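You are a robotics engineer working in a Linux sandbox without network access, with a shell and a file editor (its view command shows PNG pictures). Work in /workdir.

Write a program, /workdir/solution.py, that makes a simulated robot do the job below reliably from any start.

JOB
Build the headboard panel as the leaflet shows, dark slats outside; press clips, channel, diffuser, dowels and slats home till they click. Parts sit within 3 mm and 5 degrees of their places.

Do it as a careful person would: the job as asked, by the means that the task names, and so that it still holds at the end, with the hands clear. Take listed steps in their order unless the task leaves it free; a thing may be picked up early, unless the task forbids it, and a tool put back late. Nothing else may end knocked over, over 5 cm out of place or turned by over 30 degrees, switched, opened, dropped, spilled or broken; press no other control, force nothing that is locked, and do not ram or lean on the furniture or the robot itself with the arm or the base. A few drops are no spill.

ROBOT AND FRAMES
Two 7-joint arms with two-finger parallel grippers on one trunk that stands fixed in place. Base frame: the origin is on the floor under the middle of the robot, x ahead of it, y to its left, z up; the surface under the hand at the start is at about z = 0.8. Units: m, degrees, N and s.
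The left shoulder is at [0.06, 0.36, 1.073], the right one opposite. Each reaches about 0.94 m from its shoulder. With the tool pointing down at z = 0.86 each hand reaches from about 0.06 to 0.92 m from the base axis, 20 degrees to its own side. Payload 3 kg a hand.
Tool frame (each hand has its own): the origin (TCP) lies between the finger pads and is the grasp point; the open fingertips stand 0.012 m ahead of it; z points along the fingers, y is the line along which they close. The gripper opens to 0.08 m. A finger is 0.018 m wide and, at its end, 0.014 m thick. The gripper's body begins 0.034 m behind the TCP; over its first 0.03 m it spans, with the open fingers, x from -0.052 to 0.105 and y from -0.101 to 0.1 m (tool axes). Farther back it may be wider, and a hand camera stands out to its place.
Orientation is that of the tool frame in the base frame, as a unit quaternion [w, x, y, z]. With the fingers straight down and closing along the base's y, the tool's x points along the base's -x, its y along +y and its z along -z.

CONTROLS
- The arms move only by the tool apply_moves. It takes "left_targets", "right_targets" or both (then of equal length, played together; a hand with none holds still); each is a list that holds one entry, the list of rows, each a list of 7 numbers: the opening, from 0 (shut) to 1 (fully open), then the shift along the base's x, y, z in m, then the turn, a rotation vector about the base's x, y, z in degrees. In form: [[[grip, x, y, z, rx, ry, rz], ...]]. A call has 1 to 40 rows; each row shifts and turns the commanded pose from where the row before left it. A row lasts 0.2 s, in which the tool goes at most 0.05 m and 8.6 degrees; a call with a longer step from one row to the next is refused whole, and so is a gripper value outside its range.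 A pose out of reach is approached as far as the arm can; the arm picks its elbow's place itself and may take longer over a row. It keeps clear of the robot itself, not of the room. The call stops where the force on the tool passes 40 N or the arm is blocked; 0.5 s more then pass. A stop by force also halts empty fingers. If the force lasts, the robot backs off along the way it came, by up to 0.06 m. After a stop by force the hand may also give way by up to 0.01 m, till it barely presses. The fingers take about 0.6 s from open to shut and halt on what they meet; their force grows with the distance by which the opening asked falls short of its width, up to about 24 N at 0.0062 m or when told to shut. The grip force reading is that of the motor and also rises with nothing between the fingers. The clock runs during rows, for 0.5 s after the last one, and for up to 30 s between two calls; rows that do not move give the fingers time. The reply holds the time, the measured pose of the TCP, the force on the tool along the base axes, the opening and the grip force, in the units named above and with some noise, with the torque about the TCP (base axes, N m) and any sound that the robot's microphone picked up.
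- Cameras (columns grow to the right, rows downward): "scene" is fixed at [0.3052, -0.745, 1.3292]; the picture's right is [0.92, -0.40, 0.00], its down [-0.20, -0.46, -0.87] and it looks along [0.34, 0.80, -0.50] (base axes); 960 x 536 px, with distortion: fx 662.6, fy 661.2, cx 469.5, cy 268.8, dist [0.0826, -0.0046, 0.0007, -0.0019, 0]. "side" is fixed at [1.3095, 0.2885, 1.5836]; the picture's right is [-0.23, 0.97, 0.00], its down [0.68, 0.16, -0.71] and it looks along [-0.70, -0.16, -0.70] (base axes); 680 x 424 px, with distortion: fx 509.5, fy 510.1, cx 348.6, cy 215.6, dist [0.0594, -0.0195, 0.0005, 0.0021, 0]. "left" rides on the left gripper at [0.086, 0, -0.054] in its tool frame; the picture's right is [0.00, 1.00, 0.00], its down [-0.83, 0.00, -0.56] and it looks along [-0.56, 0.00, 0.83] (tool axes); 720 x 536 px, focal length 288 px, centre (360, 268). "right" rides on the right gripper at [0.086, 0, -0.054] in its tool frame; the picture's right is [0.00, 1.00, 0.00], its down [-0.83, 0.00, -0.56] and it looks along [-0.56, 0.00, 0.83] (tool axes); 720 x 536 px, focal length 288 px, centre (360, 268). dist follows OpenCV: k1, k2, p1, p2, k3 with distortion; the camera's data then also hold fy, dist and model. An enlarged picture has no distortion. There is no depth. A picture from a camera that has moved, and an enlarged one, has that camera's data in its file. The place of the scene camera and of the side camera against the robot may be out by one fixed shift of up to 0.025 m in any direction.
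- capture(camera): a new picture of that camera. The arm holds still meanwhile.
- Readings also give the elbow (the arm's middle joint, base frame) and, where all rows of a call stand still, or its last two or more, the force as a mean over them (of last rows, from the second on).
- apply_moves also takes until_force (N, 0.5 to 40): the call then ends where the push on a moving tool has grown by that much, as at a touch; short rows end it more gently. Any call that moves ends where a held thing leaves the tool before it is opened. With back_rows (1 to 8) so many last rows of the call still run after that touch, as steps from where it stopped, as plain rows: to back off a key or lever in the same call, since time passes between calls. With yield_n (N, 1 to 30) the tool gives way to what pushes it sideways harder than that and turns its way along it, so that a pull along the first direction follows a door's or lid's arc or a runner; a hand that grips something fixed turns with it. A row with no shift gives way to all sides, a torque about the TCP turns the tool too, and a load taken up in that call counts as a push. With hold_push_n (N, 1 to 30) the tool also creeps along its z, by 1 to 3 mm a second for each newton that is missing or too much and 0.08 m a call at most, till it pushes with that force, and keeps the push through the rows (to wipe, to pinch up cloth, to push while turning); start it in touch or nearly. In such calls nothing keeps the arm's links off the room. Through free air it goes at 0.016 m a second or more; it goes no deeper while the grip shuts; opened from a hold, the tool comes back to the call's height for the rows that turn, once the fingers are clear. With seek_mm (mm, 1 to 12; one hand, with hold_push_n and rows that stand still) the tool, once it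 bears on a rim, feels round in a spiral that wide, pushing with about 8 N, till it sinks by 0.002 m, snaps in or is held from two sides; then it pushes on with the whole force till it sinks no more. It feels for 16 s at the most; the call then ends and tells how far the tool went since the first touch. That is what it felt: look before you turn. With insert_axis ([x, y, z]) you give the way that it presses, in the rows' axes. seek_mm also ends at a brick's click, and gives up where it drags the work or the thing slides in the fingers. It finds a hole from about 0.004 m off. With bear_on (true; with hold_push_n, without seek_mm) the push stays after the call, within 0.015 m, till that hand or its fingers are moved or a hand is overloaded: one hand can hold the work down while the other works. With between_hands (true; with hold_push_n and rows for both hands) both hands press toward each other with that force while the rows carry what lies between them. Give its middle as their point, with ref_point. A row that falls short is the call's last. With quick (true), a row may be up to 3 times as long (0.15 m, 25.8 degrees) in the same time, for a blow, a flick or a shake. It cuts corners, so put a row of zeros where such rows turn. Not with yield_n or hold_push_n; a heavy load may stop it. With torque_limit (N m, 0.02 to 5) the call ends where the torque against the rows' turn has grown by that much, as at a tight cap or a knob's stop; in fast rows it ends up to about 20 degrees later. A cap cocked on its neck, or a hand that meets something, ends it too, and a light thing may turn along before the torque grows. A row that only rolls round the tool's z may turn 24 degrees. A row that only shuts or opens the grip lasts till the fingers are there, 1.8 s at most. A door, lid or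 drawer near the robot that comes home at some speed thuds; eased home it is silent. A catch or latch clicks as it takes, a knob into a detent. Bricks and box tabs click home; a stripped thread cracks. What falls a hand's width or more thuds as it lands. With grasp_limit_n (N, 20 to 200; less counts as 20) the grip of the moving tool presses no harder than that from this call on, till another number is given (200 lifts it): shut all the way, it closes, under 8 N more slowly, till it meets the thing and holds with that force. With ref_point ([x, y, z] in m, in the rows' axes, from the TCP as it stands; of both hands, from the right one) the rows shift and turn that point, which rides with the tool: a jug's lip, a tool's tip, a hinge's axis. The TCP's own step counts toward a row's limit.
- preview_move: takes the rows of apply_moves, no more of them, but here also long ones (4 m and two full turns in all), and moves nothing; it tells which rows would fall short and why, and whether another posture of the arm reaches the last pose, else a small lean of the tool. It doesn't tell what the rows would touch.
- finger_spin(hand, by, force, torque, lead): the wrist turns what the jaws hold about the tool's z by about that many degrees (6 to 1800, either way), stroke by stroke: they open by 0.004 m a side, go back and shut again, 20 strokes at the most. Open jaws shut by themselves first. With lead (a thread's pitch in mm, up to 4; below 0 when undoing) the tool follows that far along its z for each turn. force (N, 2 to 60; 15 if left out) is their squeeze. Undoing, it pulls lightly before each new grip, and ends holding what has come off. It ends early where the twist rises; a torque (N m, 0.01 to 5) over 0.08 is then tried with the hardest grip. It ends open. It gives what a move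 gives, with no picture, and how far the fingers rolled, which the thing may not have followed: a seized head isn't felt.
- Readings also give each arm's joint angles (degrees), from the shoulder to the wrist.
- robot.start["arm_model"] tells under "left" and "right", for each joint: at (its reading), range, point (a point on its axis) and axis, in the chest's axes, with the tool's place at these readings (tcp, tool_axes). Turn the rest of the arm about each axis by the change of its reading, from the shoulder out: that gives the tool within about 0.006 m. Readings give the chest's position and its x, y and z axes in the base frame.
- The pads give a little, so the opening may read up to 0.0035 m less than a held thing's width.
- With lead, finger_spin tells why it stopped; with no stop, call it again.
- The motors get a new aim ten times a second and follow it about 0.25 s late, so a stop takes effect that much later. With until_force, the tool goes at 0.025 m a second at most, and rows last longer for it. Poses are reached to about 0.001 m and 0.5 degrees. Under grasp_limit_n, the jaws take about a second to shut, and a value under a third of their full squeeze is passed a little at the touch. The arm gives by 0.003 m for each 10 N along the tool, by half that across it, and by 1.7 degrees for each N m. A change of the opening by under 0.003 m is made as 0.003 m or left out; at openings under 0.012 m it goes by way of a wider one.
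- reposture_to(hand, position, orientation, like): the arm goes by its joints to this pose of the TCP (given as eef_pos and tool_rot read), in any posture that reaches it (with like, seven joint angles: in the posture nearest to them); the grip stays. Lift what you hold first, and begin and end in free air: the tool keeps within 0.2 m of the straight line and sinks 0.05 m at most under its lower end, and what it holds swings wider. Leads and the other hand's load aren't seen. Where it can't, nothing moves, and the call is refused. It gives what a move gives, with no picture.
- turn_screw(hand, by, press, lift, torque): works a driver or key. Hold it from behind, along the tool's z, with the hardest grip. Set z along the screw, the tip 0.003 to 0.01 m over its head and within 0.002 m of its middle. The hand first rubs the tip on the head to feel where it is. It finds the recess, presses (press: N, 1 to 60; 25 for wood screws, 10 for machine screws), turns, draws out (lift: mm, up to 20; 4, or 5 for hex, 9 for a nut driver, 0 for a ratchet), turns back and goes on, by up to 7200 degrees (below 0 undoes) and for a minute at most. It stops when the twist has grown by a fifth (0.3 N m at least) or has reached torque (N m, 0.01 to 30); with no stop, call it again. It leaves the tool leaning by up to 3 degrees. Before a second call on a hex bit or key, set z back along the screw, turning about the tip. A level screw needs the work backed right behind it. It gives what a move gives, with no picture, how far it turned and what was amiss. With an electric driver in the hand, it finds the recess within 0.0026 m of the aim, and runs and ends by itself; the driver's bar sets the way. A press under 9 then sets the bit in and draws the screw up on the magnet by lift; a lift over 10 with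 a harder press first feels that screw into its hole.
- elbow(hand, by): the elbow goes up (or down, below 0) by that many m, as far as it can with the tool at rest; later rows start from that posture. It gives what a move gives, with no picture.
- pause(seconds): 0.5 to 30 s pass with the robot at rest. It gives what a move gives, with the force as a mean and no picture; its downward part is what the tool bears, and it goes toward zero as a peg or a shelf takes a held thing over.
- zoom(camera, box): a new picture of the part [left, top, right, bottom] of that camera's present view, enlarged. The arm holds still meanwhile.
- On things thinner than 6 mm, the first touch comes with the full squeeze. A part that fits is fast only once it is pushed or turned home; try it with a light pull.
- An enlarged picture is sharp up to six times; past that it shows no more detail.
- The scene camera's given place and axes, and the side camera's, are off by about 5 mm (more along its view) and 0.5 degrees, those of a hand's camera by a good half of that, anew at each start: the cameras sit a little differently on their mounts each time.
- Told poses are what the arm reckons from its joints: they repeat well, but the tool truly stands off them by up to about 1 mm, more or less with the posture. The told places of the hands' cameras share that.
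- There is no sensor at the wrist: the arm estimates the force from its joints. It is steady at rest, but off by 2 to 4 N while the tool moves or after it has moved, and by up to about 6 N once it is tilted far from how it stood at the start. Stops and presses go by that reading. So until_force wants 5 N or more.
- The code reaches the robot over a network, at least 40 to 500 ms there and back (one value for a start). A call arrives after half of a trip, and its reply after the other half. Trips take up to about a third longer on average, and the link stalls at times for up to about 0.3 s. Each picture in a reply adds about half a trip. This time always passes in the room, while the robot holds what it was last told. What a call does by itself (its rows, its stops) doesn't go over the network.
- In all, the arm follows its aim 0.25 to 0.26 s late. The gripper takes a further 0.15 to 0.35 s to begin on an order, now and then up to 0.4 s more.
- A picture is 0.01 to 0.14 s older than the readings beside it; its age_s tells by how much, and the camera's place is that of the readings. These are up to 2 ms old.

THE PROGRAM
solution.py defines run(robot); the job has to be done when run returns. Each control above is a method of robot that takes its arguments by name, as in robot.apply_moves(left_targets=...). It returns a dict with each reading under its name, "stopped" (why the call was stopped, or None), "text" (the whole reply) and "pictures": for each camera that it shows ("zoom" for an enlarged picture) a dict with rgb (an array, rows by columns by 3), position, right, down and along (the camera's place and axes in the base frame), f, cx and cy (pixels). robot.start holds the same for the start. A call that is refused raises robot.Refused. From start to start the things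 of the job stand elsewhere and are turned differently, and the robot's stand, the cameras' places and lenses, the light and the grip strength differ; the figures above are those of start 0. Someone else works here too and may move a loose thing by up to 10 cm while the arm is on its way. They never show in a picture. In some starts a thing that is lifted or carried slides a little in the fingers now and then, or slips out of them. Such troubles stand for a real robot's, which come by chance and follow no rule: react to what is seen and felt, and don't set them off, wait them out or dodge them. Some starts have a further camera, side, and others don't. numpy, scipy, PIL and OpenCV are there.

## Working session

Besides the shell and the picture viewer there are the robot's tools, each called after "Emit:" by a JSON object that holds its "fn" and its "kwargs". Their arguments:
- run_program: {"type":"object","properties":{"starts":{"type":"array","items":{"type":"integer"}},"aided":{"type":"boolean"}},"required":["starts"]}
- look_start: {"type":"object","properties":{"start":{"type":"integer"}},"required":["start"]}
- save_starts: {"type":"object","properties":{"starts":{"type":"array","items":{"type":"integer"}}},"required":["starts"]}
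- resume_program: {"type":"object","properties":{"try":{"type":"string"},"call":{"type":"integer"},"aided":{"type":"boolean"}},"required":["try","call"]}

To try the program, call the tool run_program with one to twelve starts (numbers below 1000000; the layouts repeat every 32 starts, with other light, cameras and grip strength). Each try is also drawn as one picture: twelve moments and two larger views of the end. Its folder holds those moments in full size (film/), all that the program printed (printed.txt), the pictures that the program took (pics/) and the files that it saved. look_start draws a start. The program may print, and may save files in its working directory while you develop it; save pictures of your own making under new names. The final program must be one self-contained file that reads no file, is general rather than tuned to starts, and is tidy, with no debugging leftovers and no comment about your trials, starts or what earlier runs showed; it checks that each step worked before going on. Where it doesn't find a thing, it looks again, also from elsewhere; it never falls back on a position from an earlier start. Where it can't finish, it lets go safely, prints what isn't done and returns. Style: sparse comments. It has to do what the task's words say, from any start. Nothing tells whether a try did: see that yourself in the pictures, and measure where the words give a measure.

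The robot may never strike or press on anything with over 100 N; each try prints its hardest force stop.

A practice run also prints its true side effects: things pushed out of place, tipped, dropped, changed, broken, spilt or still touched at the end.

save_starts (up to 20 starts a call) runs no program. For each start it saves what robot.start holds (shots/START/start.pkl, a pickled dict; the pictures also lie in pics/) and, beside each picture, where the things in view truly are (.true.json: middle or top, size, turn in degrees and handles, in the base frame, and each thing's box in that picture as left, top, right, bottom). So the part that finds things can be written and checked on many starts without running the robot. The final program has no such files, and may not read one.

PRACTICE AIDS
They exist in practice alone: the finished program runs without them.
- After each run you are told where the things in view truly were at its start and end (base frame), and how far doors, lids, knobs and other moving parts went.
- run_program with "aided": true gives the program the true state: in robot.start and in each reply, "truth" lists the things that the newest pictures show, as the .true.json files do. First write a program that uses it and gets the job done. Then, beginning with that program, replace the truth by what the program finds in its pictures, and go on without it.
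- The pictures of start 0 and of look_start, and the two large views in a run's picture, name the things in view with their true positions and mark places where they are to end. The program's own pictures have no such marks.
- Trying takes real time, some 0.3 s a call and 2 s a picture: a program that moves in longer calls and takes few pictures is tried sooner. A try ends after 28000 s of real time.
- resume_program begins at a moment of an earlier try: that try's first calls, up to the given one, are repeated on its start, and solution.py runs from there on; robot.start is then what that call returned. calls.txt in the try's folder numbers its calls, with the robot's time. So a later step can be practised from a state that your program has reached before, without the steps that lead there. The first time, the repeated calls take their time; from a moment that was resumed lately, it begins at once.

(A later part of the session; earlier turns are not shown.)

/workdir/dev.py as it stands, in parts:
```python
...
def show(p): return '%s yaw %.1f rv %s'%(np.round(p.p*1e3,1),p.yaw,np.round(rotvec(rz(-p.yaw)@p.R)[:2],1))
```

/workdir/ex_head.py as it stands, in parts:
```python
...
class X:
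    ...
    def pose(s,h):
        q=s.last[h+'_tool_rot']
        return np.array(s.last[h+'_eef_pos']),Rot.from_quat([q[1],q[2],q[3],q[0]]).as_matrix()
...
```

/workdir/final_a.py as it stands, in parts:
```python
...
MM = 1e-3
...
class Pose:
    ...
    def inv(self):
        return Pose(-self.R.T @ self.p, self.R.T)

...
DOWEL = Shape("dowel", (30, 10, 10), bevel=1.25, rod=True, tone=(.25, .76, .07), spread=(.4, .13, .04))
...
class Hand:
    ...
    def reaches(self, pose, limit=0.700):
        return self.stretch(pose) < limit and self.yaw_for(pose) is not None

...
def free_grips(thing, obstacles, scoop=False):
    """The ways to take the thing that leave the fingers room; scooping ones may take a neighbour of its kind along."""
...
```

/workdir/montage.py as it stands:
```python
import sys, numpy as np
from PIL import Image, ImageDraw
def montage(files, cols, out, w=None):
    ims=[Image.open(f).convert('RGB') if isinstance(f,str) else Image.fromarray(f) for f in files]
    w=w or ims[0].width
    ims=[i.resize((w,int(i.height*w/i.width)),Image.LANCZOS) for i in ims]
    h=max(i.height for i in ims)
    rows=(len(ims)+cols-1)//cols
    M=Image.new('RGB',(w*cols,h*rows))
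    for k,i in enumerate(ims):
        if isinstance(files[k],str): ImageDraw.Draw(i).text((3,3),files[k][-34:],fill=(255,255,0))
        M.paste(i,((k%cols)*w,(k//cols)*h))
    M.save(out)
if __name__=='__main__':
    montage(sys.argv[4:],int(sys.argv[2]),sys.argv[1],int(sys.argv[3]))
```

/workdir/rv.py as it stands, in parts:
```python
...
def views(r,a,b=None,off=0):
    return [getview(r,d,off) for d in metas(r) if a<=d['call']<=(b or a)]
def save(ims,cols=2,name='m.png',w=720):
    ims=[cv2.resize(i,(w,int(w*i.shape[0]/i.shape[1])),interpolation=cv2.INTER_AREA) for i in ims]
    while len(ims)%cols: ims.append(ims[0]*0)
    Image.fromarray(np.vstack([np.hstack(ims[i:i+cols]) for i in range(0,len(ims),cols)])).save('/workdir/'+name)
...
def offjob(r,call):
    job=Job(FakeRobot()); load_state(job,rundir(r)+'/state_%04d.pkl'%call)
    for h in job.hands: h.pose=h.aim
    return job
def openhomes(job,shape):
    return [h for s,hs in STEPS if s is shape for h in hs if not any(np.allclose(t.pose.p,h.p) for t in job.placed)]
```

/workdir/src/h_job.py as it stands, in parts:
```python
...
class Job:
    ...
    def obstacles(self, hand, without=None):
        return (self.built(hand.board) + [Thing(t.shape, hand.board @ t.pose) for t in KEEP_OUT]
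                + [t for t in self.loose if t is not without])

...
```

```bash
cd /workdir; grep -n 'advance dowel 1' runs/031_start196/log.txt | head -1; awk '/advance dowel 1/{f=1} f' runs/031_start196/log.txt | cut -c1-260 | head -120
```

```text
239: 755 --- advance dowel 1 cpu 98
 755 --- advance dowel 1 cpu 98
 760 inspect right dowel [-164.2  -15.6  -20.8] yaw 124.6 rv [-0. -0.] moved 1.4 worth 0.90 last 0.88
 760 --- advance dowel 1 cpu 103
 766 inspect left dowel [-164.7  -15.7  -22. ] yaw 124.4 rv [0. 0.] moved 1.3 worth 0.90 last 0.86
 766 --- advance dowel 1 cpu 106
 766 slide right dowel [-164.7  -15.7  -22. ] yaw 124.4 rv [0. 0.] by [-1.2 15.   0. ] at [-0.   0.  17.4]
 773    slid [-0.6  9.2  0.1] [-0.3  1.6  0.4]
 777 board right  [-0.   0.3  0.2] yaw 0.02 q 0.65
 791 board left  [1.2 1.  0.2] yaw 0.04 q 0.61
 802 survey [('rack', -114, 280, -13, 0.96), ('pale slat', 36, 255, -9, 0.95), ('pale slat', 36, 385, -9, 0.95), ('dark slat', 35, 190, -9, 0.93), ('dark slat', 36, 320, -9, 0.89), ('dowel', -164, -13, -22, 0.79)]
 802 --- advance dowel 1 cpu 116
 806 inspect right dowel [-163.5  -13.9  -20.8] yaw 124.8 rv [-0. -0.] moved 1.5 worth 0.90 last 0.87
 806 --- advance dowel 1 cpu 121
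 811 inspect left dowel [-164.2  -13.6  -22. ] yaw 124.7 rv [-0. -0.] moved 1.5 worth 0.89 last 0.85
 811 --- advance dowel 1 cpu 124
 811 slide right dowel [-164.2  -13.6  -22. ] yaw 124.7 rv [-0. -0.] by [  1.2 -14.9   0. ] at [ 0.   3.  17.4]
 818    slid [  1.3 -15.    0.1] [-0.7  4.2  8.1]
 822 board right  [0.1 0.3 0.5] yaw 0.03 q 0.61
 836 board left  [1.2 0.9 0.1] yaw -0.02 q 0.62
 847 survey [('rack', -114, 280, -13, 0.96), ('pale slat', 36, 255, -9, 0.95), ('pale slat', 36, 385, -9, 0.95), ('dark slat', 36, 190, -9, 0.94), ('dark slat', 36, 320, -9, 0.89), ('dowel', -164, -16, -22, 0.79)]
 847 --- advance dowel 1 cpu 135
 851 inspect right dowel [-163.9  -16.7  -20.8] yaw 124.7 rv [-0. -0.] moved 1.4 worth 0.91 last 0.88
 851 --- advance dowel 1 cpu 140
 856 inspect left dowel [-164.7  -16.6  -22. ] yaw 124.8 rv [-0. -0.] moved 1.5 worth 0.89 last 0.85
 856 --- advance dowel 1 cpu 143
 856 slide right dowel [-164.7  -16.6  -22. ] yaw 124.8 rv [-0. -0.] by [-1.3 14.9  0. ] at [ 0.  -0.  17.4]
 863    slid [1.  6.2 0.4] [0.  0.8 0. ]
 867 board right  [0.2 0.1 0.3] yaw 0.03 q 0.62
 881 board left  [ 1.4  1.  -0.1] yaw 0.00 q 0.62
 893 survey [('rack', -114, 280, -13, 0.96), ('pale slat', 36, 255, -9, 0.95), ('pale slat', 36, 385, -9, 0.95), ('dark slat', 36, 190, -9, 0.94), ('dark slat', 36, 320, -9, 0.89), ('dowel', -164, -15, -22, 0.74)]
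 893 --- advance dowel 1 cpu 158
 897 inspect left dowel [-163.6  -14.9  -22. ] yaw 125.0 rv [ 0. -0.] moved 0.7 worth 0.88 last 0.84
 897 --- advance dowel 1 cpu 161
 897 slide right dowel [-163.6  -14.9  -22. ] yaw 125.0 rv [ 0. -0.] by [  1.3 -14.9   0. ] at [ 0.   3.  17.4]
 903    slid [  2.4 -12.5   0. ] [-2.1  5.3  8. ]
 907 board right  [0.1 0.1 0.5] yaw 0.01 q 0.63
 921 board left  [1.1 0.7 0.1] yaw -0.00 q 0.62
 932 survey [('rack', -114, 280, -13, 0.97), ('pale slat', 36, 255, -9, 0.95), ('pale slat', 36, 385, -9, 0.95), ('dark slat', 36, 190, -9, 0.94), ('dark slat', 36, 320, -9, 0.9), ('dowel', -164, -17, -22, 0.8)]
 932 --- advance dowel 1 cpu 173
 936 inspect right dowel [-163.7  -17.4  -20.8] yaw 125.1 rv [0. 0.] moved 1.4 worth 0.90 last 0.88
 936 --- advance dowel 1 cpu 178
 941 inspect left dowel [-164.6  -17.1  -22. ] yaw 125.0 rv [-0. -0.] moved 1.5 worth 0.90 last 0.85
 941 --- advance dowel 1 cpu 181
 941 slide right dowel [-164.6  -17.1  -22. ] yaw 125.0 rv [-0. -0.] by [-2.2 24.9  0. ] at [ 0.   3.  17.4]
 948    slid [ 0.8 11.9  0.5] [-1.3  0.5  0.1]
 952 board right  [ 0.1 -0.1  0.3] yaw 0.01 q 0.62
 966 board left  [1.  0.9 0.1] yaw 0.00 q 0.63
 977 survey [('rack', -114, 280, -13, 0.96), ('pale slat', 36, 255, -9, 0.95), ('pale slat', 36, 385, -9, 0.95), ('dark slat', 35, 190, -9, 0.94), ('dark slat', 36, 320, -9, 0.89), ('dowel', -164, -14, -22, 0.79)]
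 977 --- advance dowel 1 cpu 193
 981 inspect right dowel [-163.5  -14.6  -20.8] yaw 125.1 rv [-0.  0.] moved 1.4 worth 0.90 last 0.85
 981 --- advance dowel 1 cpu 198
 986 inspect left dowel [-164.4  -14.5  -22. ] yaw 125.1 rv [-0. -0.] moved 1.5 worth 0.89 last 0.85
 986 --- advance dowel 1 cpu 201
 986 slide right dowel [-164.4  -14.5  -22. ] yaw 125.1 rv [-0. -0.] by [  1.3 -14.9   0. ] at [ 0.   3.  17.4]
 991    slid [  1.4 -13.    0.2] [-2.7  6.1  8.4]
 995 board right  [0.3 0.2 0.5] yaw 0.01 q 0.64
1009 board left  [0.9 1.  0.1] yaw -0.00 q 0.63
1021 survey [('rack', -115, 280, -13, 0.96), ('pale slat', 35, 255, -9, 0.95), ('pale slat', 36, 385, -9, 0.94), ('dark slat', 36, 190, -9, 0.94), ('dark slat', 36, 320, -9, 0.9), ('dowel', -164, -19, -22, 0.78)]
1021 --- advance dowel 1 cpu 215
1021 TROUBLE no dowel is found that can be gripped 
1028 board right  [0.2 0.1 0.4] yaw 0.05 q 0.64
1042 board left  [ 1.3  0.9 -0.2] yaw -0.01 q 0.63
1053 survey [('rack', -114, 280, -13, 0.96), ('pale slat', 35, 255, -9, 0.95), ('pale slat', 36, 385, -9, 0.94), ('dark slat', 35, 190, -9, 0.94), ('dark slat', 36, 320, -9, 0.89), ('dowel', -164, -19, -22, 0.76)]
1053 --- advance dowel 1 cpu 228
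1053 TROUBLE no dowel is found that can be gripped 
1060 board right  [0.  0.  0.3] yaw 0.03 q 0.62
1074 board left  [1.1 1.  0.1] yaw 0.02 q 0.63
1085 survey [('rack', -114, 280, -13, 0.97), ('pale slat', 35, 255, -9, 0.95), ('pale slat', 35, 385, -9, 0.94), ('dark slat', 35, 190, -9, 0.93), ('dark slat', 35, 320, -9, 0.89), ('dowel', -164, -19, -22, 0.75)]
1085 --- advance dowel 1 cpu 241
1089 inspect right dowel [-163.5  -20.1  -20.8] yaw 125.1 rv [ 0. -0.] moved 1.8 worth 0.87 last 0.85
1089 --- advance dowel 1 cpu 244
1094 inspect left dowel [-164.2  -19.2  -22. ] yaw 125.1 rv [-0. -0.] moved 1.7 worth 0.89 last 0.84
1094 --- advance dowel 1 cpu 247
1094 TROUBLE no dowel is found that can be gripped 
1102 board right  [0.  0.2 0.1] yaw 0.06 q 0.65
1123 board left  [ 1.5  1.  -0.2] yaw -0.01 q 0.65
1140 survey [('rack', -114, 280, -13, 0.96), ('pale slat', 35, 255, -9, 0.92), ('pale slat', 36, 385, -9, 0.92), ('dark slat', 36, 320, -9, 0.95), ('dark slat', 35, 190, -9, 0.91), ('dowel', -163, -18, -22, 0.77)]
1140 --- advance dowel 1 cpu 261
1140 TROUBLE no dowel is found that can be gripped 
1147 board right  [0.4 0.2 0.5] yaw 0.02 q 0.67
1161 board left  [1.2 1.2 0.3] yaw 0.02 q 0.61
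1173 survey [('rack', -114, 281, -13, 0.96), ('pale slat', 36, 255, -9, 0.95), ('pale slat', 35, 385, -9, 0.95), ('dark slat', 35, 190, -9, 0.94), ('dark slat', 36, 320, -9, 0.9), ('dowel', -164, -19, -22, 0.78)]
1173 --- advance dowel 1 cpu 271
1173 TROUBLE no dowel is found that can be gripped 
1180 board right  [0.5 0.1 0.3] yaw 0.08 q 0.62
1200 board left  [ 1.3  1.  -0.2] yaw -0.02 q 0.64
1217 survey [('rack', -114, 280, -13, 0.96), ('pale slat', 35, 255, -9, 0.93), ('pale slat', 36, 385, -9, 0.91), ('dark slat', 36, 320, -9, 0.95), ('dark slat', 35, 190, -9, 0.91), ('dowel', -164, -19, -22, 0.75)]
1217 --- advance dowel 1 cpu 286
1221 inspect right dowel [-163.6  -19.9  -20.8] yaw 125.0 rv [-0. -0.] moved 1.6 worth 0.87 last 0.86
1221 --- advance dowel 1 cpu 289
1226 inspect left dowel [-164.3  -19.3  -22. ] yaw 125.0 rv [-0. -0.] moved 1.5 worth 0.91 last 0.88
1226 --- advance dowel 1 cpu 292
1226 TROUBLE no dowel is found that can be gripped 
1234 board right  [ 0.1 -0.   0.5] yaw 0.01 q 0.61
1248 board left  [1.2 1.2 0.2] yaw 0.03 q 0.58
1259 survey [('rack', -114, 281, -13, 0.96), ('pale slat', 36, 255, -9, 0.95), ('pale slat', 36, 385, -9, 0.94), ('dark slat', 36, 190, -9, 0.93), ('dark slat', 36, 320, -9, 0.89), ('dowel', -164, -19, -22, 0.75)]
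1259 --- advance dowel 1 cpu 306
1263 inspect right dowel [-163.6  -20.   -20.8] yaw 125.0 rv [0. 0.] moved 1.8 worth 0.88 last 0.85
1263 --- advance dowel 1 cpu 309
1268 inspect left dowel [-164.3  -19.2  -22. ] yaw 125.1 rv [-0. -0.] moved 1.6 worth 0.89 last 0.85
```

```bash
cd /workdir && cat rv.py crop.py tup.py; ls runs/031_start196 | head -60 | tr '\n' ' '; ls runs/031_start196/pics | wc -l; grep -n '^76[0-9] \|^77[0-4] ' runs/031_start196/trace.txt | cut -c1-260
```

```text
from dev import *
from PIL import Image
def rundir(r):
    return r if '/' in r else sorted(glob.glob('/workdir/runs/*'+r))[-1]
def metas(r):
    out=[]
    with open(rundir(r)+'/views.pkl','rb') as f:
        while True:
            try: out.append(pickle.load(f))
            except EOFError: break
    fs=sorted((f for f in glob.glob(rundir(r)+'/pics/*.png') if not os.path.basename(f).startswith('000_')),key=lambda f:int(os.path.basename(f).split('_')[0]))
    for d,f in zip(out[::-1],fs[::-1]): d['file']=f
    return out
def getview(r,d,off=0):
    d=dict(d); d['rgb']=np.array(Image.open(d['file']).convert('RGB'))
    v=unpack(d); v.neutral=d['neutral']; v.call=d['call']
    v.board=None if d['board'] is None else Pose(*d['board'])
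    v.load=None if d['load'] is None else Thing(NAMES[d['load'][0]],Pose(*d['load'][1:]))
    return v
def views(r,a,b=None,off=0):
    return [getview(r,d,off) for d in metas(r) if a<=d['call']<=(b or a)]
def save(ims,cols=2,name='m.png',w=720):
    ims=[cv2.resize(i,(w,int(w*i.shape[0]/i.shape[1])),interpolation=cv2.INTER_AREA) for i in ims]
    while len(ims)%cols: ims.append(ims[0]*0)
    Image.fromarray(np.vstack([np.hstack(ims[i:i+cols]) for i in range(0,len(ims),cols)])).save('/workdir/'+name)
def logpose(r,call,word='inspect'):
    line=[l for l in open(rundir(r)+'/log.txt') if l.startswith('%4d %s'%(call,word))][0]
    p=vec(*map(float,line.split('[')[1].split(']')[0].split()))*MM; yaw=float(line.split('yaw')[1].split()[0]); rv_=[float(x) for x in line.split('[')[2].split(']')[0].split()]
    return Pose(p,rz(yaw)@turn(rv_+[0]))
class FakeRobot:
    Refused=KeyError
    def __init__(s): s.start=pickle.load(open('/workdir/shots/2/start.pkl','rb'))
def offjob(r,call):
    job=Job(FakeRobot()); load_state(job,rundir(r)+'/state_%04d.pkl'%call)
    for h in job.hands: h.pose=h.aim
    return job
def openhomes(job,shape):
    return [h for s,hs in STEPS if s is shape for h in hs if not any(np.allclose(t.pose.p,h.p) for t in job.placed)]
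from rv import *
def near_view(r,call,p,half=.14,n=20,rank=0):
    """top-down-ish crop round base point p from the survey views before call"""
    M=[d for d in metas(r) if call-45<d['call']<=call and d['f']<300 and d['load'] is None][-n:]
    V=[getview(r,d) for d in M]; p=vec(*p)
    V=[v for v in V if in_sight(v,p[None])[0]]
    V.sort(key=lambda v:np.linalg.norm(v.project(p)[0]-[360,170]))
    v=V[rank]; uv,d=v.project(p); h=half*v.f/d
    Mx=np.float32([[180/h,0,240-uv[0]*180/h],[0,180/h,180-uv[1]*180/h]])
    im=cv2.warpAffine(v.rgb,Mx,(480,360),flags=cv2.INTER_CUBIC)
    cv2.putText(im,'%s@%d'%(r[-3:],v.call),(5,18),0,.6,(255,0,255),2); return im
# tup.py RUN:CALL:shape ... : redo the survey that ended at/before CALL with that shape upset; plan; draw
from rv import *
from crop import near_view
import time
def resurvey(r,call,name):
    lines=[int(l[:5]) for l in open(rundir(r)+'/log.txt') if l[5:].startswith('survey') or l[4:].startswith(' survey')]
    i=max(k for k,c in enumerate(lines) if c<=call); end=lines[i]
    sts=[int(f[-8:-4]) for f in sorted(glob.glob(rundir(r)+'/state_*.pkl'))]
    job=offjob(r,min(s for s in sts if s>=end))
    M=[d for d in metas(r) if d['call']<=end and d['f']<300 and d['load'] is None]
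    n=0
    while n<len(M) and n<18 and abs(M[-1-n]['tp'][2]-M[-1]['tp'][2])<.01 and (i==0 or M[-1-n]['call']>lines[i-1]): n+=1
    n=18 if n>=18 else 12
    V=[getview(r,d) for d in M[-n:]]
    for v in V: v.neutral=[h for h in job.hands if h.name==v.d['hand']][0].neutral
    shape=[s for s in NAMES.values() if s.name.startswith(name)][0]
    t=time.time(); job.loose=find_loose(V,job.board,job.built(job.board),job.wanted,upset=shape); job.upset=shape
    print(r,end,n,'views %.0fs'%(time.time()-t),'missing',{s.name:k-sum(x.shape is s for x in job.loose) for s,k in job.wanted.items() if k!=sum(x.shape is s for x in job.loose)})
    return job,V,shape,end
def crop(V,things,p,half=.14,extra=()):
    V=[v for v in V if in_sight(v,p[None])[0]]; V.sort(key=lambda v:np.linalg.norm(v.project(p)[0]-[360,170]))
    v=V[0]; uv,d=v.project(p); h=half*v.f/d; k=180/h
    Mx=np.float32([[k,0,240-uv[0]*k],[0,k,180-uv[1]*k]]); im=cv2.warpAffine(v.rgb,Mx,(480,360),flags=cv2.INTER_CUBIC)
    f=lambda P:np.int32((v.project(P)[0]*k+Mx[:,2])*4)
    for t in things:
        for u in f(visible_edges(t.shape,t.pose,v)[0]): cv2.circle(im,tuple(u.tolist()),4,(255,0,255),-1,cv2.LINE_AA,2)
    for P in extra: cv2.polylines(im,[f(P)],True,(0,255,0),1,cv2.LINE_AA,2)
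    return im
if __name__=='__main__':
    ims=[]
    for a in sys.argv[1:]:
        r,call,name=a.split(':'); job,V,shape,end=resurvey(r,int(call),name)
        things=[t for t in job.loose if t.shape is shape]
        for x in things: print('   ',show(job.board.inv()@x.pose),'%.2f'%x.worth)
        if not things: continue
        homes=openhomes(job,shape); t=time.time(); plan=job.choose(things,homes); extra=[]
        if plan:
            p=plan[2].pose.p; g=plan[3]; print('   plan',plan[1].name,'%.1f'%plan[0],'direct',plan[4],'w',g.width,'held',(g.tool.inv()@plan[2].pose.p)/MM)
            extra=[g.tool@(MM*vec((-9,s*g.opening/2/MM,12.4),(9,s*g.opening/2/MM,12.4),(9,s*(g.opening/2/MM+14),12.4),(-9,s*(g.opening/2/MM+14),12.4))) for s in (-1,1)]
        else:
            w,h,m,tool,shift=job.choose_slide(things); p=things[0].pose.p
            if h:
                print('   slide %.2f'%w,h.name,m.shape.name,shift/MM,'%.0fs'%(time.time()-t)); p=m.pose.p
                foot=tool@(MM*vec((-9,-14,12.4),(9,-14,12.4),(9,14,12.4),(-9,14,12.4))); extra=[foot,foot+shift]
            else: print('   NO slide')
        im=crop(V,things,p,.11 if shape.long else .06,extra); cv2.putText(im,a[-14:],(5,18),0,.6,(255,255,0),2); ims.append(im)
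    save(ims,3,os.environ.get('OUT','m.png'),480)
calls.txt film film.png log.txt pics printed.txt solution.py state_0074.pkl state_0101.pkl state_0131.pkl state_0162.pkl state_0179.pkl state_0209.pkl state_0236.pkl state_0265.pkl state_0293.pkl state_0348.pkl state_0401.pkl state_0446.pkl state_0494.pkl state_0553.pkl state_0611.pkl state_0628.pkl state_0683.pkl state_0700.pkl state_0755.pkl state_0760.pkl state_0766.pkl state_0802.pkl state_0806.pkl state_0811.pkl state_0847.pkl state_0851.pkl state_0856.pkl state_0893.pkl state_0897.pkl state_0932.pkl state_0936.pkl state_0941.pkl state_0977.pkl state_0981.pkl state_0986.pkl state_1021.pkl state_1053.pkl state_1085.pkl state_1089.pkl state_1094.pkl state_1140.pkl state_1173.pkl state_1217.pkl state_1221.pkl state_1226.pkl state_1259.pkl state_1263.pkl trace.txt views.pkl 658
624:761 t1598 cpu104 inspect/park/go/play r [ 449.2 -578.5 1059.9] F [-1.   1.3  1.5] w69.6 [-5.0, -18.0, -23.0, 138.0, -8.0, 59.0, -23.0]  
625:762 t1601 cpu104 advance/inspect/set_opening/play l [ 450.1  380.4 1059.7] F [-0.5  0.3  1. ] w69.6 [11.0, -28.0, -14.0, 148.0, -7.0, 60.0, 3.0]  
626:763 t1604 cpu104 advance/inspect/go/play l [538.4 -65.2 919.7] F [-1.9  1.  -0.7] w69.6 [33.0, 26.0, 10.0, 106.0, -5.0, 48.0, 60.0]  
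627:765 t1607 cpu104 advance/inspect/go/play l [ 520.2 -116.5  884.9] F [-2.4  1.   0.9] w69.6 [37.0, 33.0, 10.0, 101.0, -7.0, 47.0, 65.0]  
628:767 t1618 cpu110 slide/park/go/play l [ 449.3  380.5 1060. ] F [-0.9 -1.1 -0.9] w69.6 [11.0, -28.0, -13.0, 148.0, -7.0, 60.0, 3.0]  
629:768 t1623 cpu110 advance/slide/go/play r [ 525.1 -114.4  884.8] F [-1.5 -0.4  1.4] w0.0 [24.0, 13.0, 4.0, 132.0, -1.0, 34.0, -6.0]  
630:769 t1628 cpu110 slide/creep/feel/play r [ 525.6 -114.3  824.3] F [-1.3  0.7  2.6] w0.0 [24.0, 21.0, 3.0, 132.0, -2.0, 27.0, -5.0] {'until_force': 7} 
631:770 t1629 cpu110 advance/slide/settle/play r [ 524.6 -114.7  824.4] F [-0.7  0.5  1.7] w0.0 [24.5, 21.3, 3.1, 132.1, -2.5, 26.6, -5.0] {'until_force': 9} 
632:771 t1630 cpu110 advance/slide/settle/play r [ 525.6 -115.8  824.6] F [-0.6  1.   0.6] w0.0 [24.3, 21.3, 3.1, 132.0, -2.5, 26.7, -5.2] {'until_force': 9} 
633:772 t1632 cpu110 advance/advance/slide/play r [ 526.1 -113.9  823. ] F [ 0.9 -0.4  7. ] w0.0 [24.0, 22.0, 3.0, 132.0, -2.0, 26.0, -5.0]  
634:773 t1634 cpu110 advance/slide/feel/play r [ 525.  -106.3  822.7] F [-0.3  1.6  0.4] w0.0 [25.0, 22.0, 3.0, 131.0, -3.0, 27.0, -4.0] {'until_force': 14} ["stopped in row 4 (right hand): the force on the tool changed by as much as was asked; the commanded p
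635:774 t1636 cpu110 advance/slide/go/play r [ 525.  -107.   884.7] F [-0.9 -0.2 -0.4] w0.0 [24.0, 14.0, 4.0, 132.0, -2.0, 35.0, -5.0]  
```

```bash
cd /workdir && python3 - <<'E'
from rv import *
r='031_start196'
V=views(r,756,766)+views(r,1262,1268)
print([(v.call,v.d['hand']) for v in V])
save([v.rgb for v in V][:6],3,w=520)
E
```

```text
[(758, 'right'), (760, 'right'), (764, 'left'), (766, 'left'), (1263, 'right'), (1266, 'left'), (1268, 'left')]
```

View /workdir/m.png

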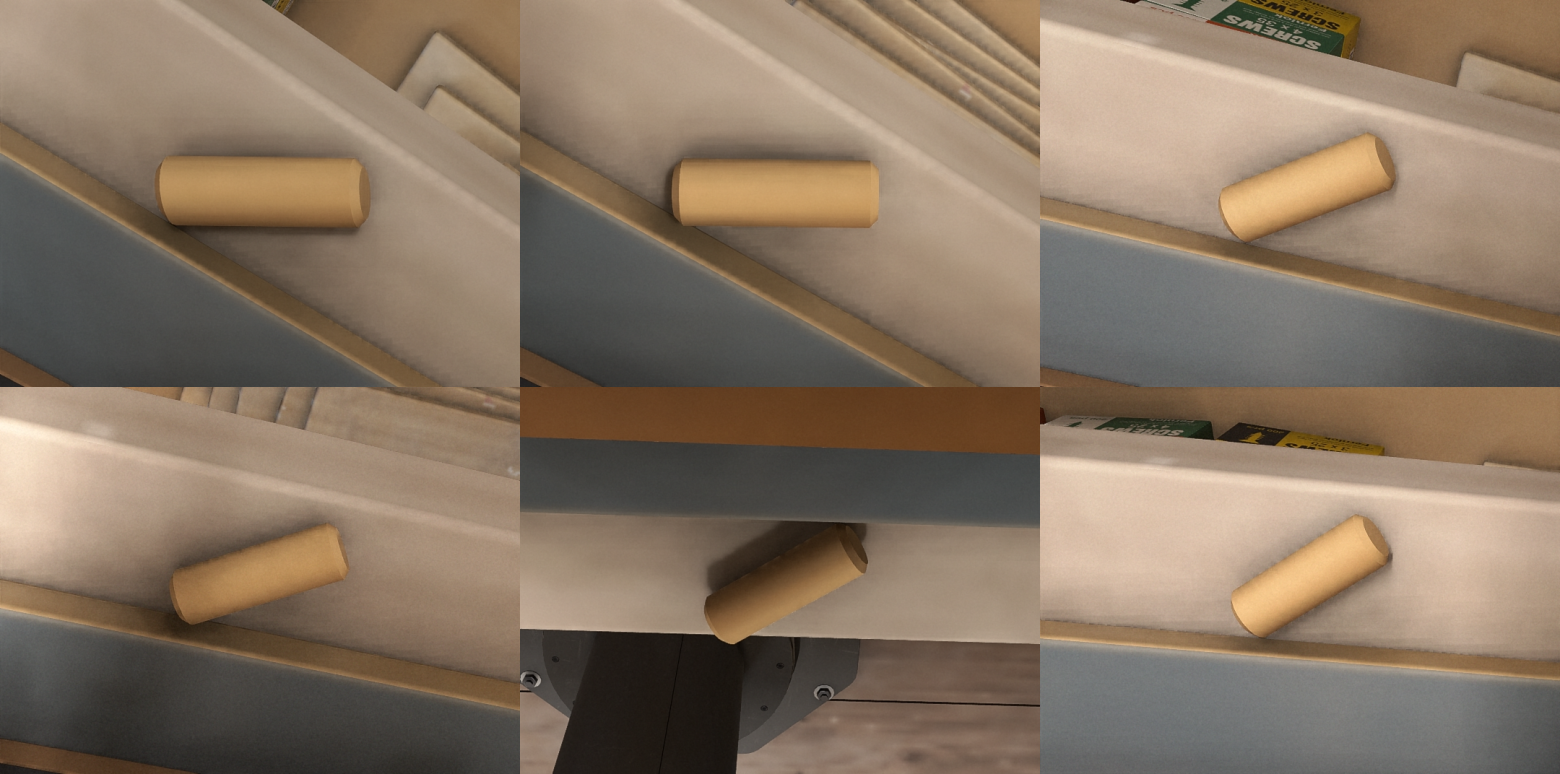

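```bash
cd /workdir && cat dev.py; python3 - <<'E'
from rv import *
r='031_start196'
for call in (755,760,766,1021,1094):
    job=offjob(r,call); t=[t for t in job.loose if t.shape is DOWEL][0]; homes=openhomes(job,DOWEL)
    print(call,show(job.board.inv()@t.pose),[np.round(h.p/MM) for h in homes])
    for h in job.hands:
        for scoop in (False,True):
            G=free_grips(t,job.obstacles(h,t),scoop)
            print('  ',h.name,scoop,len(G),[(np.round(g.tool.inv()@t.pose.p/MM,0).tolist(),round(g.span/MM),round(g.margin/MM,1),round(g.liking,1),h.reaches(g.tool,.712)) for g in sorted(G,key=lambda g:-g.liking)[:4]])
E
grep -n 'TROUBLE' -B6 runs/031_start196/log.txt | head -30 | cut -c1-220
```

```text
import pickle,glob,json,sys
import numpy as np
src=''.join(open(f).read() for f in sorted(glob.glob('/workdir/src/[a-y]_*.py')))
src+=open('/workdir/spy.py').read()
exec(compile(src,'/workdir/solution.py','exec'),globals())
log=print
from montage import montage
np.set_printoptions(precision=2,suppress=True,linewidth=170)
class H0:
    def __init__(s,w,m,n=0): s.width=w; s.mount=m; s.neutral=n
def unpack(d,mount=None):
    v=View(d,Pose(d['tp'],d['tR']),H0(d['op'],mount or (Pose(d['mp'],d['mR']) if 'mp' in d else Pose(LENS,LENS_AXES)))); v.d=d; return v
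def truth(s):
    T={}
    for f in glob.glob(f'/workdir/shots/{s}/pics/*.true.json'):
        for t in json.load(open(f))['things']: T[(t['name'],tuple(t['centre']))]=t
    return list(T.values())
def overlay(v,items,r=1):
    im=v.rgb.copy()
    for sh,p in items:
        P,T=visible_edges(sh,p,v)
        for u in v.project(P)[0]: cv2.circle(im,(int(round(u[0]*4)),int(round(u[1]*4))),r*4+2,(255,0,255),-1,cv2.LINE_AA,2)
    return im
def told_view(png,mount,w=.08):
    from PIL import Image
    j=json.load(open(png[:-3]+'json')); j['rgb']=np.array(Image.open(png).convert('RGB'))
    R=Rotation.from_matrix(np.array([j['right'],j['down'],j['along']]).T@LENS_AXES.T).as_matrix()
    return View(j,Pose(j['position']-R@LENS,R),H0(w,mount))
def show(p): return '%s yaw %.1f rv %s'%(np.round(p.p*1e3,1),p.yaw,np.round(rotvec(rz(-p.yaw)@p.R)[:2],1))
755 [-164.1  -15.   -22. ] yaw 125.3 rv [ 0. -0.] [array([ 60., 104.,   3.])]
   right False 0 []
   right True 0 []
   left False 0 []
   left True 0 []
760 [-164.2  -15.6  -20.8] yaw 124.6 rv [-0. -0.] [array([ 60., 104.,   3.])]
   right False 0 []
   right True 0 []
   left False 8 [([-5.0, -1.0, 13.0], 31, np.float64(3.3), np.float64(-1.3), True), ([6.0, 1.0, 13.0], 31, np.float64(3.3), np.float64(-1.3), True), ([0.0, -1.0, 13.0], 31, np.float64(3.4), np.float64(-1.7), True), ([0.0, 1.0, 13.0], 31, np.float64(3.4), np.float64(-1.7), True)]
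   left True 8 [([-5.0, -10.0, 13.0], 31, np.float64(3.3), np.float64(-1.3), True), ([6.0, 10.0, 13.0], 31, np.float64(3.3), np.float64(-1.3), True), ([0.0, -4.0, 13.0], 31, np.float64(3.4), np.float64(-1.7), True), ([-0.0, 4.0, 13.0], 31, np.float64(3.4), np.float64(-1.7), True)]
766 [-164.7  -15.7  -22. ] yaw 124.4 rv [0. 0.] [array([ 60., 104.,   3.])]
   right False 0 []
   right True 0 []
   left False 0 []
   left True 0 []
1021 [-163.7  -18.7  -22. ] yaw 125.7 rv [ 0. -0.] [array([ 60., 104.,   3.])]
   right False 0 []
   right True 0 []
   left False 0 []
   left True 0 []
1094 [-164.2  -19.2  -22. ] yaw 125.1 rv [-0. -0.] [array([ 60., 104.,   3.])]
   right False 0 []
   right True 0 []
   left False 0 []
   left True 0 []
121- 401 board right  [ 0.2 -0.5  0.2] yaw 0.04 q 0.57
122- 401 placed dowel gaps [-0.1 -0.   0.2  0.   0.1  0.2] worth 0.74 felt True
123- 401 --- advance dowel 6 cpu 54
124- 407 inspect left dowel [-24.2 476.  -22. ] yaw 74.7 rv [-0. -0.] moved 0.3 worth 0.90 last 0.86
125- 407 plan left dowel direct score 11.6 margin 4.0 opening 20.0 [-27.3 464.5 -13.1] yaw 74.7 rv [-0. -0.]
126- 412 picked left dowel width 0.0 of 10.0 off [-0.3  0.4  0.3]
127: 413 TROUBLE the grip on the dowel is not right 
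--
292- 986 slide right dowel [-164.4  -14.5  -22. ] yaw 125.1 rv [-0. -0.] by [  1.3 -14.9   0. ] at [ 0.   3.  17.4]
293- 991    slid [  1.4 -13.    0.2] [-2.7  6.1  8.4]
294- 995 board right  [0.3 0.2 0.5] yaw 0.01 q 0.64
295-1009 board left  [0.9 1.  0.1] yaw -0.00 q 0.63
296-1021 survey [('rack', -115, 280, -13, 0.96), ('pale slat', 35, 255, -9, 0.95), ('pale slat', 36, 385, -9, 0.94), ('dark slat', 36, 190, -9, 0.94), ('dark slat', 36, 320, -9, 0.9), ('dowel', -164, -19, -22, 0.78)]
297-1021 --- advance dowel 1 cpu 215
298:1021 TROUBLE no dowel is found that can be gripped 
299-1028 board right  [0.2 0.1 0.4] yaw 0.05 q 0.64
300-1042 board left  [ 1.3  0.9 -0.2] yaw -0.01 q 0.63
301-1053 survey [('rack', -114, 280, -13, 0.96), ('pale slat', 35, 255, -9, 0.95), ('pale slat', 36, 385, -9, 0.94), ('dark slat', 35, 190, -9, 0.94), ('dark slat', 36, 320, -9, 0.89), ('dowel', -164, -19, -22, 0.76)]
302-1053 --- advance dowel 1 cpu 228
303:1053 TROUBLE no dowel is found that can be gripped 
--
306-1085 survey [('rack', -114, 280, -13, 0.97), ('pale slat', 35, 255, -9, 0.95), ('pale slat', 35, 385, -9, 0.94), ('dark slat', 35, 190, -9, 0.93), ('dark slat', 35, 320, -9, 0.89), ('dowel', -164, -19, -22, 0.75)]
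307-1085 --- advance dowel 1 cpu 241
308-1089 inspect right dowel [-163.5  -20.1  -20.8] yaw 125.1 rv [ 0. -0.] moved 1.8 worth 0.87 last 0.85
309-1089 --- advance dowel 1 cpu 244
310-1094 inspect left dowel [-164.2  -19.2  -22. ] yaw 125.1 rv [-0. -0.] moved 1.7 worth 0.89 last 0.84
311-1094 --- advance dowel 1 cpu 247
312:1094 TROUBLE no dowel is found that can be gripped 
313-1102 board right  [0.  0.2 0.1] yaw 0.06 q 0.65
314-1123 board left  [ 1.5  1.  -0.2] yaw -0.01 q 0.65
```

```bash
cd /workdir; awk '/advance dark slat 2/{f=1} f' runs/031_start200/log.txt | cut -c1-200; grep -c 'heard.*snap' runs/031*/trace.txt; grep -n 'TROUBLE' -B5 runs/031_start200/log.txt runs/031_start207/log.txt | cut -c23-220 | head -40
```

```text
 866 --- advance dark slat 2 cpu 138
 871 inspect left dark slat [ 35.3 189.9  -8.8] yaw 0.0 rv [-0.  0.] moved 0.3 worth 0.91 last 0.89
 871 plan left dark slat direct score 12.0 margin 5.0 opening 40.0 [ 35.3 189.9   1.6] yaw 0.0 rv [-0.  0.]
 876 picked left dark slat width 29.4 of 30.0 off [0.5 0.1 0. ]
 879 TROUBLE the left arm was stopped: stopped in row 5 (left hand): the held thing left the tool; the commanded pose is now the measured one 
 887 board right  [0.1 0.2 0.1] yaw 0.07 q 0.64
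 901 board left  [-0.2 -0.3 -0.5] yaw -0.02 q 0.78
 912 survey [('rack', -115, 280, -13, 0.96), ('dark slat', 35, 320, -9, 0.87), ('dark slat', 26, 161, -3, 0.77)]
 912 --- advance dark slat 2 cpu 152
 916 inspect left dark slat [ 35.2 319.9  -8.9] yaw 0.1 rv [0. 0.] moved 0.4 worth 0.92 last 0.93
 916 plan left dark slat direct score 12.0 margin 5.0 opening 40.0 [ 35.2 319.9   1.5] yaw 0.1 rv [0. 0.]
 919 picked left dark slat width 29.4 of 30.0 off [ 0.2  0.  -1. ]
 923 held left dark slat [ 0.1 -0.   9.4] -> [-0.   0.   9.7] turn [0.2 0.1 0. ] worth 0.84
 923 board left  [ 0.1 -0.2 -0. ] yaw 0.12 q 0.71
 931    hover [ 0.  -0.  25.2] F [-0.9  3.2 -0.4] w 29.4 snaps 14 
 932    touch [ 0.  -0.1  0.7] F [-2.1  1.9  1.9] w 29.4 snaps 14 stopped in row 14 (left hand): the force on the tool changed
 933    push 14 [-0.4  0.1 -0.4] F [-3.3  2.8 13.3] w 29.4 snaps 15 
 939 board left  [-0.1 -0.   0. ] yaw 0.10 q 0.62
 939 placed dark slat gaps [-0.1 -0.8 -0.5 -0.1  0.4 -0.8] worth 0.84 felt True
 939 --- advance dark slat 1 cpu 154
 944 inspect left dark slat [ 25.7 160.7  -2.8] yaw 1.6 rv [90.  0.] moved 0.6 worth 0.77 last 0.89
 944 plan left dark slat move score 7.0 margin 4.9 opening 28.0 [-34.3 159.    7.6] yaw 1.6 rv [0. 0.]
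 947 picked left dark slat width 17.9 of 18.0 off [ 0.1 -0.  -1.3]
 951 held left dark slat [-59.9  -0.    9.2] -> [-60.7  -0.1   9.8] turn [ 0.1 -0.2  0.1] worth 0.86
 955 roll left 45 width 29.4 of 30.0 off [ 0.4 -0.2  0.4] F [ 1.6 -3.5 -0.8]
 959 set down right dark slat [ -13.1 -179.5   -8.5] yaw 180.0 rv [0. 0.] tilt 0
 965 --- advance dark slat 1 cpu 156
 970 inspect right dark slat [ -12.5 -179.4   -8.5] yaw -179.7 rv [-0. -0.] moved 0.6 worth 0.92 last 0.90
 970 plan right dark slat direct score 17.0 margin 5.0 opening 40.0 [ -12.5 -179.4    1.9] yaw 0.3 rv [0. 0.]
 973 picked right dark slat width 29.4 of 30.0 off [ 0.5 -0.2  0.3]
 977 held right dark slat [ 0.5  0.  10.7] -> [ 0.3 -0.  11.1] turn [ 0.1 -0.1  0.1] worth 0.84
 977 board right  [-0.3 -0.   0.1] yaw -0.10 q 0.78
 985    hover [-0.5 -0.7 25.3] F [ 1.5 -0.6 -3.5] w 29.4 snaps 15 
 986    touch [ 0.   0.1 -0.5] F [ 1.3 -2.1  0.4] w 29.4 snaps 15 
 987    push 14 [ 0.   0.2 -0.5] F [-0.6 -3.7 12.8] w 29.4 snaps 15 
 988    push 20 [ 0.   0.2 -0.6] F [-3.5 -5.7 19.3] w 29.4 snaps 15 
 989    push 26 [ 0.2 -0.  -2.2] F [-5.  -6.4 24.9] w 29.4 snaps 15 
 995 board right  [-3. -3.  0.] yaw -0.10 q 0.00
 995 board right FAR [  9. -39.   0.] yaw 7.40 q 0.00
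 995 placed dark slat gaps [ 0.7  0.5 -0.6  0.7  0.1 -0. ] worth 0.89 felt False
 998    top [ 0.2  0.9 -0.4] [-0.6 -1.3  6.9] 15 
 999    top [ 0.2  0.9 -0.4] [-1.2 -2.2 15. ] 15 
1000    top [ 0.2  1.  -0.4] [-3.8 -4.3 22. ] 15 
1001    top [ 0.2  1.  -0.5] [-4.6 -5.1 30.2] 15 
1002    top [ 0.2  1.  -0.5] [-4.6 -5.4 36.2] 15 
1003    top [ 1.2  1.2 -0.5] [-1.9 -3.1  1.2] 15 stopped in row 2 (right hand): the force on the tool passed its limit 
1006 board right  [-3. -3.  0.] yaw -0.10 q 0.00
1006 board right FAR [ 21. -31.   0.] yaw -0.10 q 0.00
1006 placed dark slat gaps [ 0.8  0.7 -0.8  0.8  0.5 -0.5] worth 0.88 felt False
1009    top [ 0.1  0.4 -0.4] [-0.2 -4.7 12.2] 15 
1010    top [ 0.1  0.3 -0.4] [-4.1 -6.1 27.2] 15 
1011    top [ 0.7  0.9 -0.6] [ 0.7 -1.9  0.8] 15 stopped in row 4 (right hand): the force on the tool passed its limit 
1014 board right  [-3. -3.  0.] yaw -0.10 q 0.00
1014 board right FAR [  9. -39.   0.] yaw 7.40 q 0.00
1014 placed dark slat gaps [ 0.9  0.6 -0.9  0.9  0.5 -1. ] worth 0.89 felt False
1017    top [-0.   0.3 -0.7] [-4.7 -6.4 27.1] 15 
1018    top [ 0.9  0.3 -0.4] [-0.5 -3.6  3.4] 15 stopped in row 3 (right hand): the force on the tool passed its limit 
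1021 board right  [-3. -3.  0.] yaw -0.10 q 0.00
1021 board right FAR [ 11. -39.   0.] yaw 7.40 q 0.00
1021 placed dark slat gaps [ 1.   0.7 -0.7  1.   0.5 -0.4] worth 0.89 felt False
runs/031_start193/trace.txt:16
runs/031_start195/trace.txt:16
runs/031_start196/trace.txt:11
runs/031_start200/trace.txt:15
runs/031_start201/trace.txt:16
runs/031_start205/trace.txt:16
runs/031_start206/trace.txt:16
runs/031_start207/trace.txt:16
txt-102- 316 board right  [0. 0. 0.] yaw 0.10 q 0.58
txt-103- 316 placed dowel gaps [ 0.5  0.3  0.9 -0.2 -0.1  0.9] worth 0.70 felt True
txt-104- 316 --- advance dowel 7 cpu 50
txt-105- 322 inspect left dowel [-45.3 459.6 -22. ] yaw 42.0 rv [-0.  0.] moved 0.3 worth 0.89 last 0.87
txt-106- 322 plan left dowel direct score 11.8 margin 3.5 opening 18.5 [-54.7 452.1 -13.1] yaw 42.0 rv [0. 0.]
txt:107: 325 TROUBLE something is in the way of the fingers at the dowel 

txt-158- 503 placed dowel gaps [ 0.6 -0.2  0.7 -0.4  0.1  0.7] worth 0.80 felt True
txt-159- 503 --- advance dowel 4 cpu 86
txt-160- 509 inspect left dowel [-45.1 459.7 -22. ] yaw 42.0 rv [-0.  0.] moved 0.4 worth 0.87 last 0.86
txt-161- 509 plan left dowel direct score 11.3 margin 4.0 opening 20.0 [-36.2 467.8 -13.1] yaw -138.0 rv [ 0. -0.]
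txt-162- 512 picked left dowel width 8.4 of 10.0 off [-0.3  0.7 -0.8]
txt:163: 517 TROUBLE the left arm was stopped: stopped in row 3 (left hand): the held thing left the tool; the commanded pose is now the measured one 

txt-270- 866 placed pale slat gaps [ 0.  -0.  -0.4  0.   0.  -0.8] worth 0.89 felt True
txt-271- 866 --- advance dark slat 2 cpu 138
txt-272- 871 inspect left dark slat [ 35.3 189.9  -8.8] yaw 0.0 rv [-0.  0.] moved 0.3 worth 0.91 last 0.89
txt-273- 871 plan left dark slat direct score 12.0 margin 5.0 opening 40.0 [ 35.3 189.9   1.6] yaw 0.0 rv [-0.  0.]
txt-274- 876 picked left dark slat width 29.4 of 30.0 off [0.5 0.1 0. ]
txt:275: 879 TROUBLE the left arm was stopped: stopped in row 5 (left hand): the held thing left the tool; the commanded pose is now the measured one 

txt-231- 689    top [-0.8  0.6 -0.7] [-2.4  0.3 21.8] 11 
txt-232- 692 board right  [-0.1  0.1 -0.3] yaw 0.07 q 0.63
txt-233- 692 placed dowel gaps [ 0.1  0.  -0.3 -0.1 -0.  -0.3] worth 0.76 felt True
txt-234- 692 --- advance dowel 1 cpu 89
txt-235- 697 inspect right dowel [-103.9  140.4  -13.7] yaw -1.2 rv [ 0. -0.] moved 1.5 worth 0.86 last 0.55
txt:236: 697 TROUBLE the dowel is not where it was 

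txt-279- 930 survey [('rack', -114, 281, -13, 0.96), ('pale slat', 35, 256, -9, 0.94), ('pale slat', 105, 460, -18, 0.9), ('dark slat', 35, 190, -9, 0.91), ('dark slat', 8, 355, -9, 0.88), ('dowel',
txt-280- 930 --- advance dowel 1 cpu 423
txt-281- 934 inspect right dowel [-131.4 -109.2   -4.1] yaw 86.8 rv [-0.9 11.5] moved 8.2 worth 0.66 last 0.73
txt-282- 934 --- advance dowel 1 cpu 436
txt-283- 938 inspect right dowel [-118.7 -131.2   -4.1] yaw -86.2 rv [-66.5  70.9] moved 25.3 worth 0.55 last 0.00
txt:284: 938 TROUBLE the dowel is not where it was 
```

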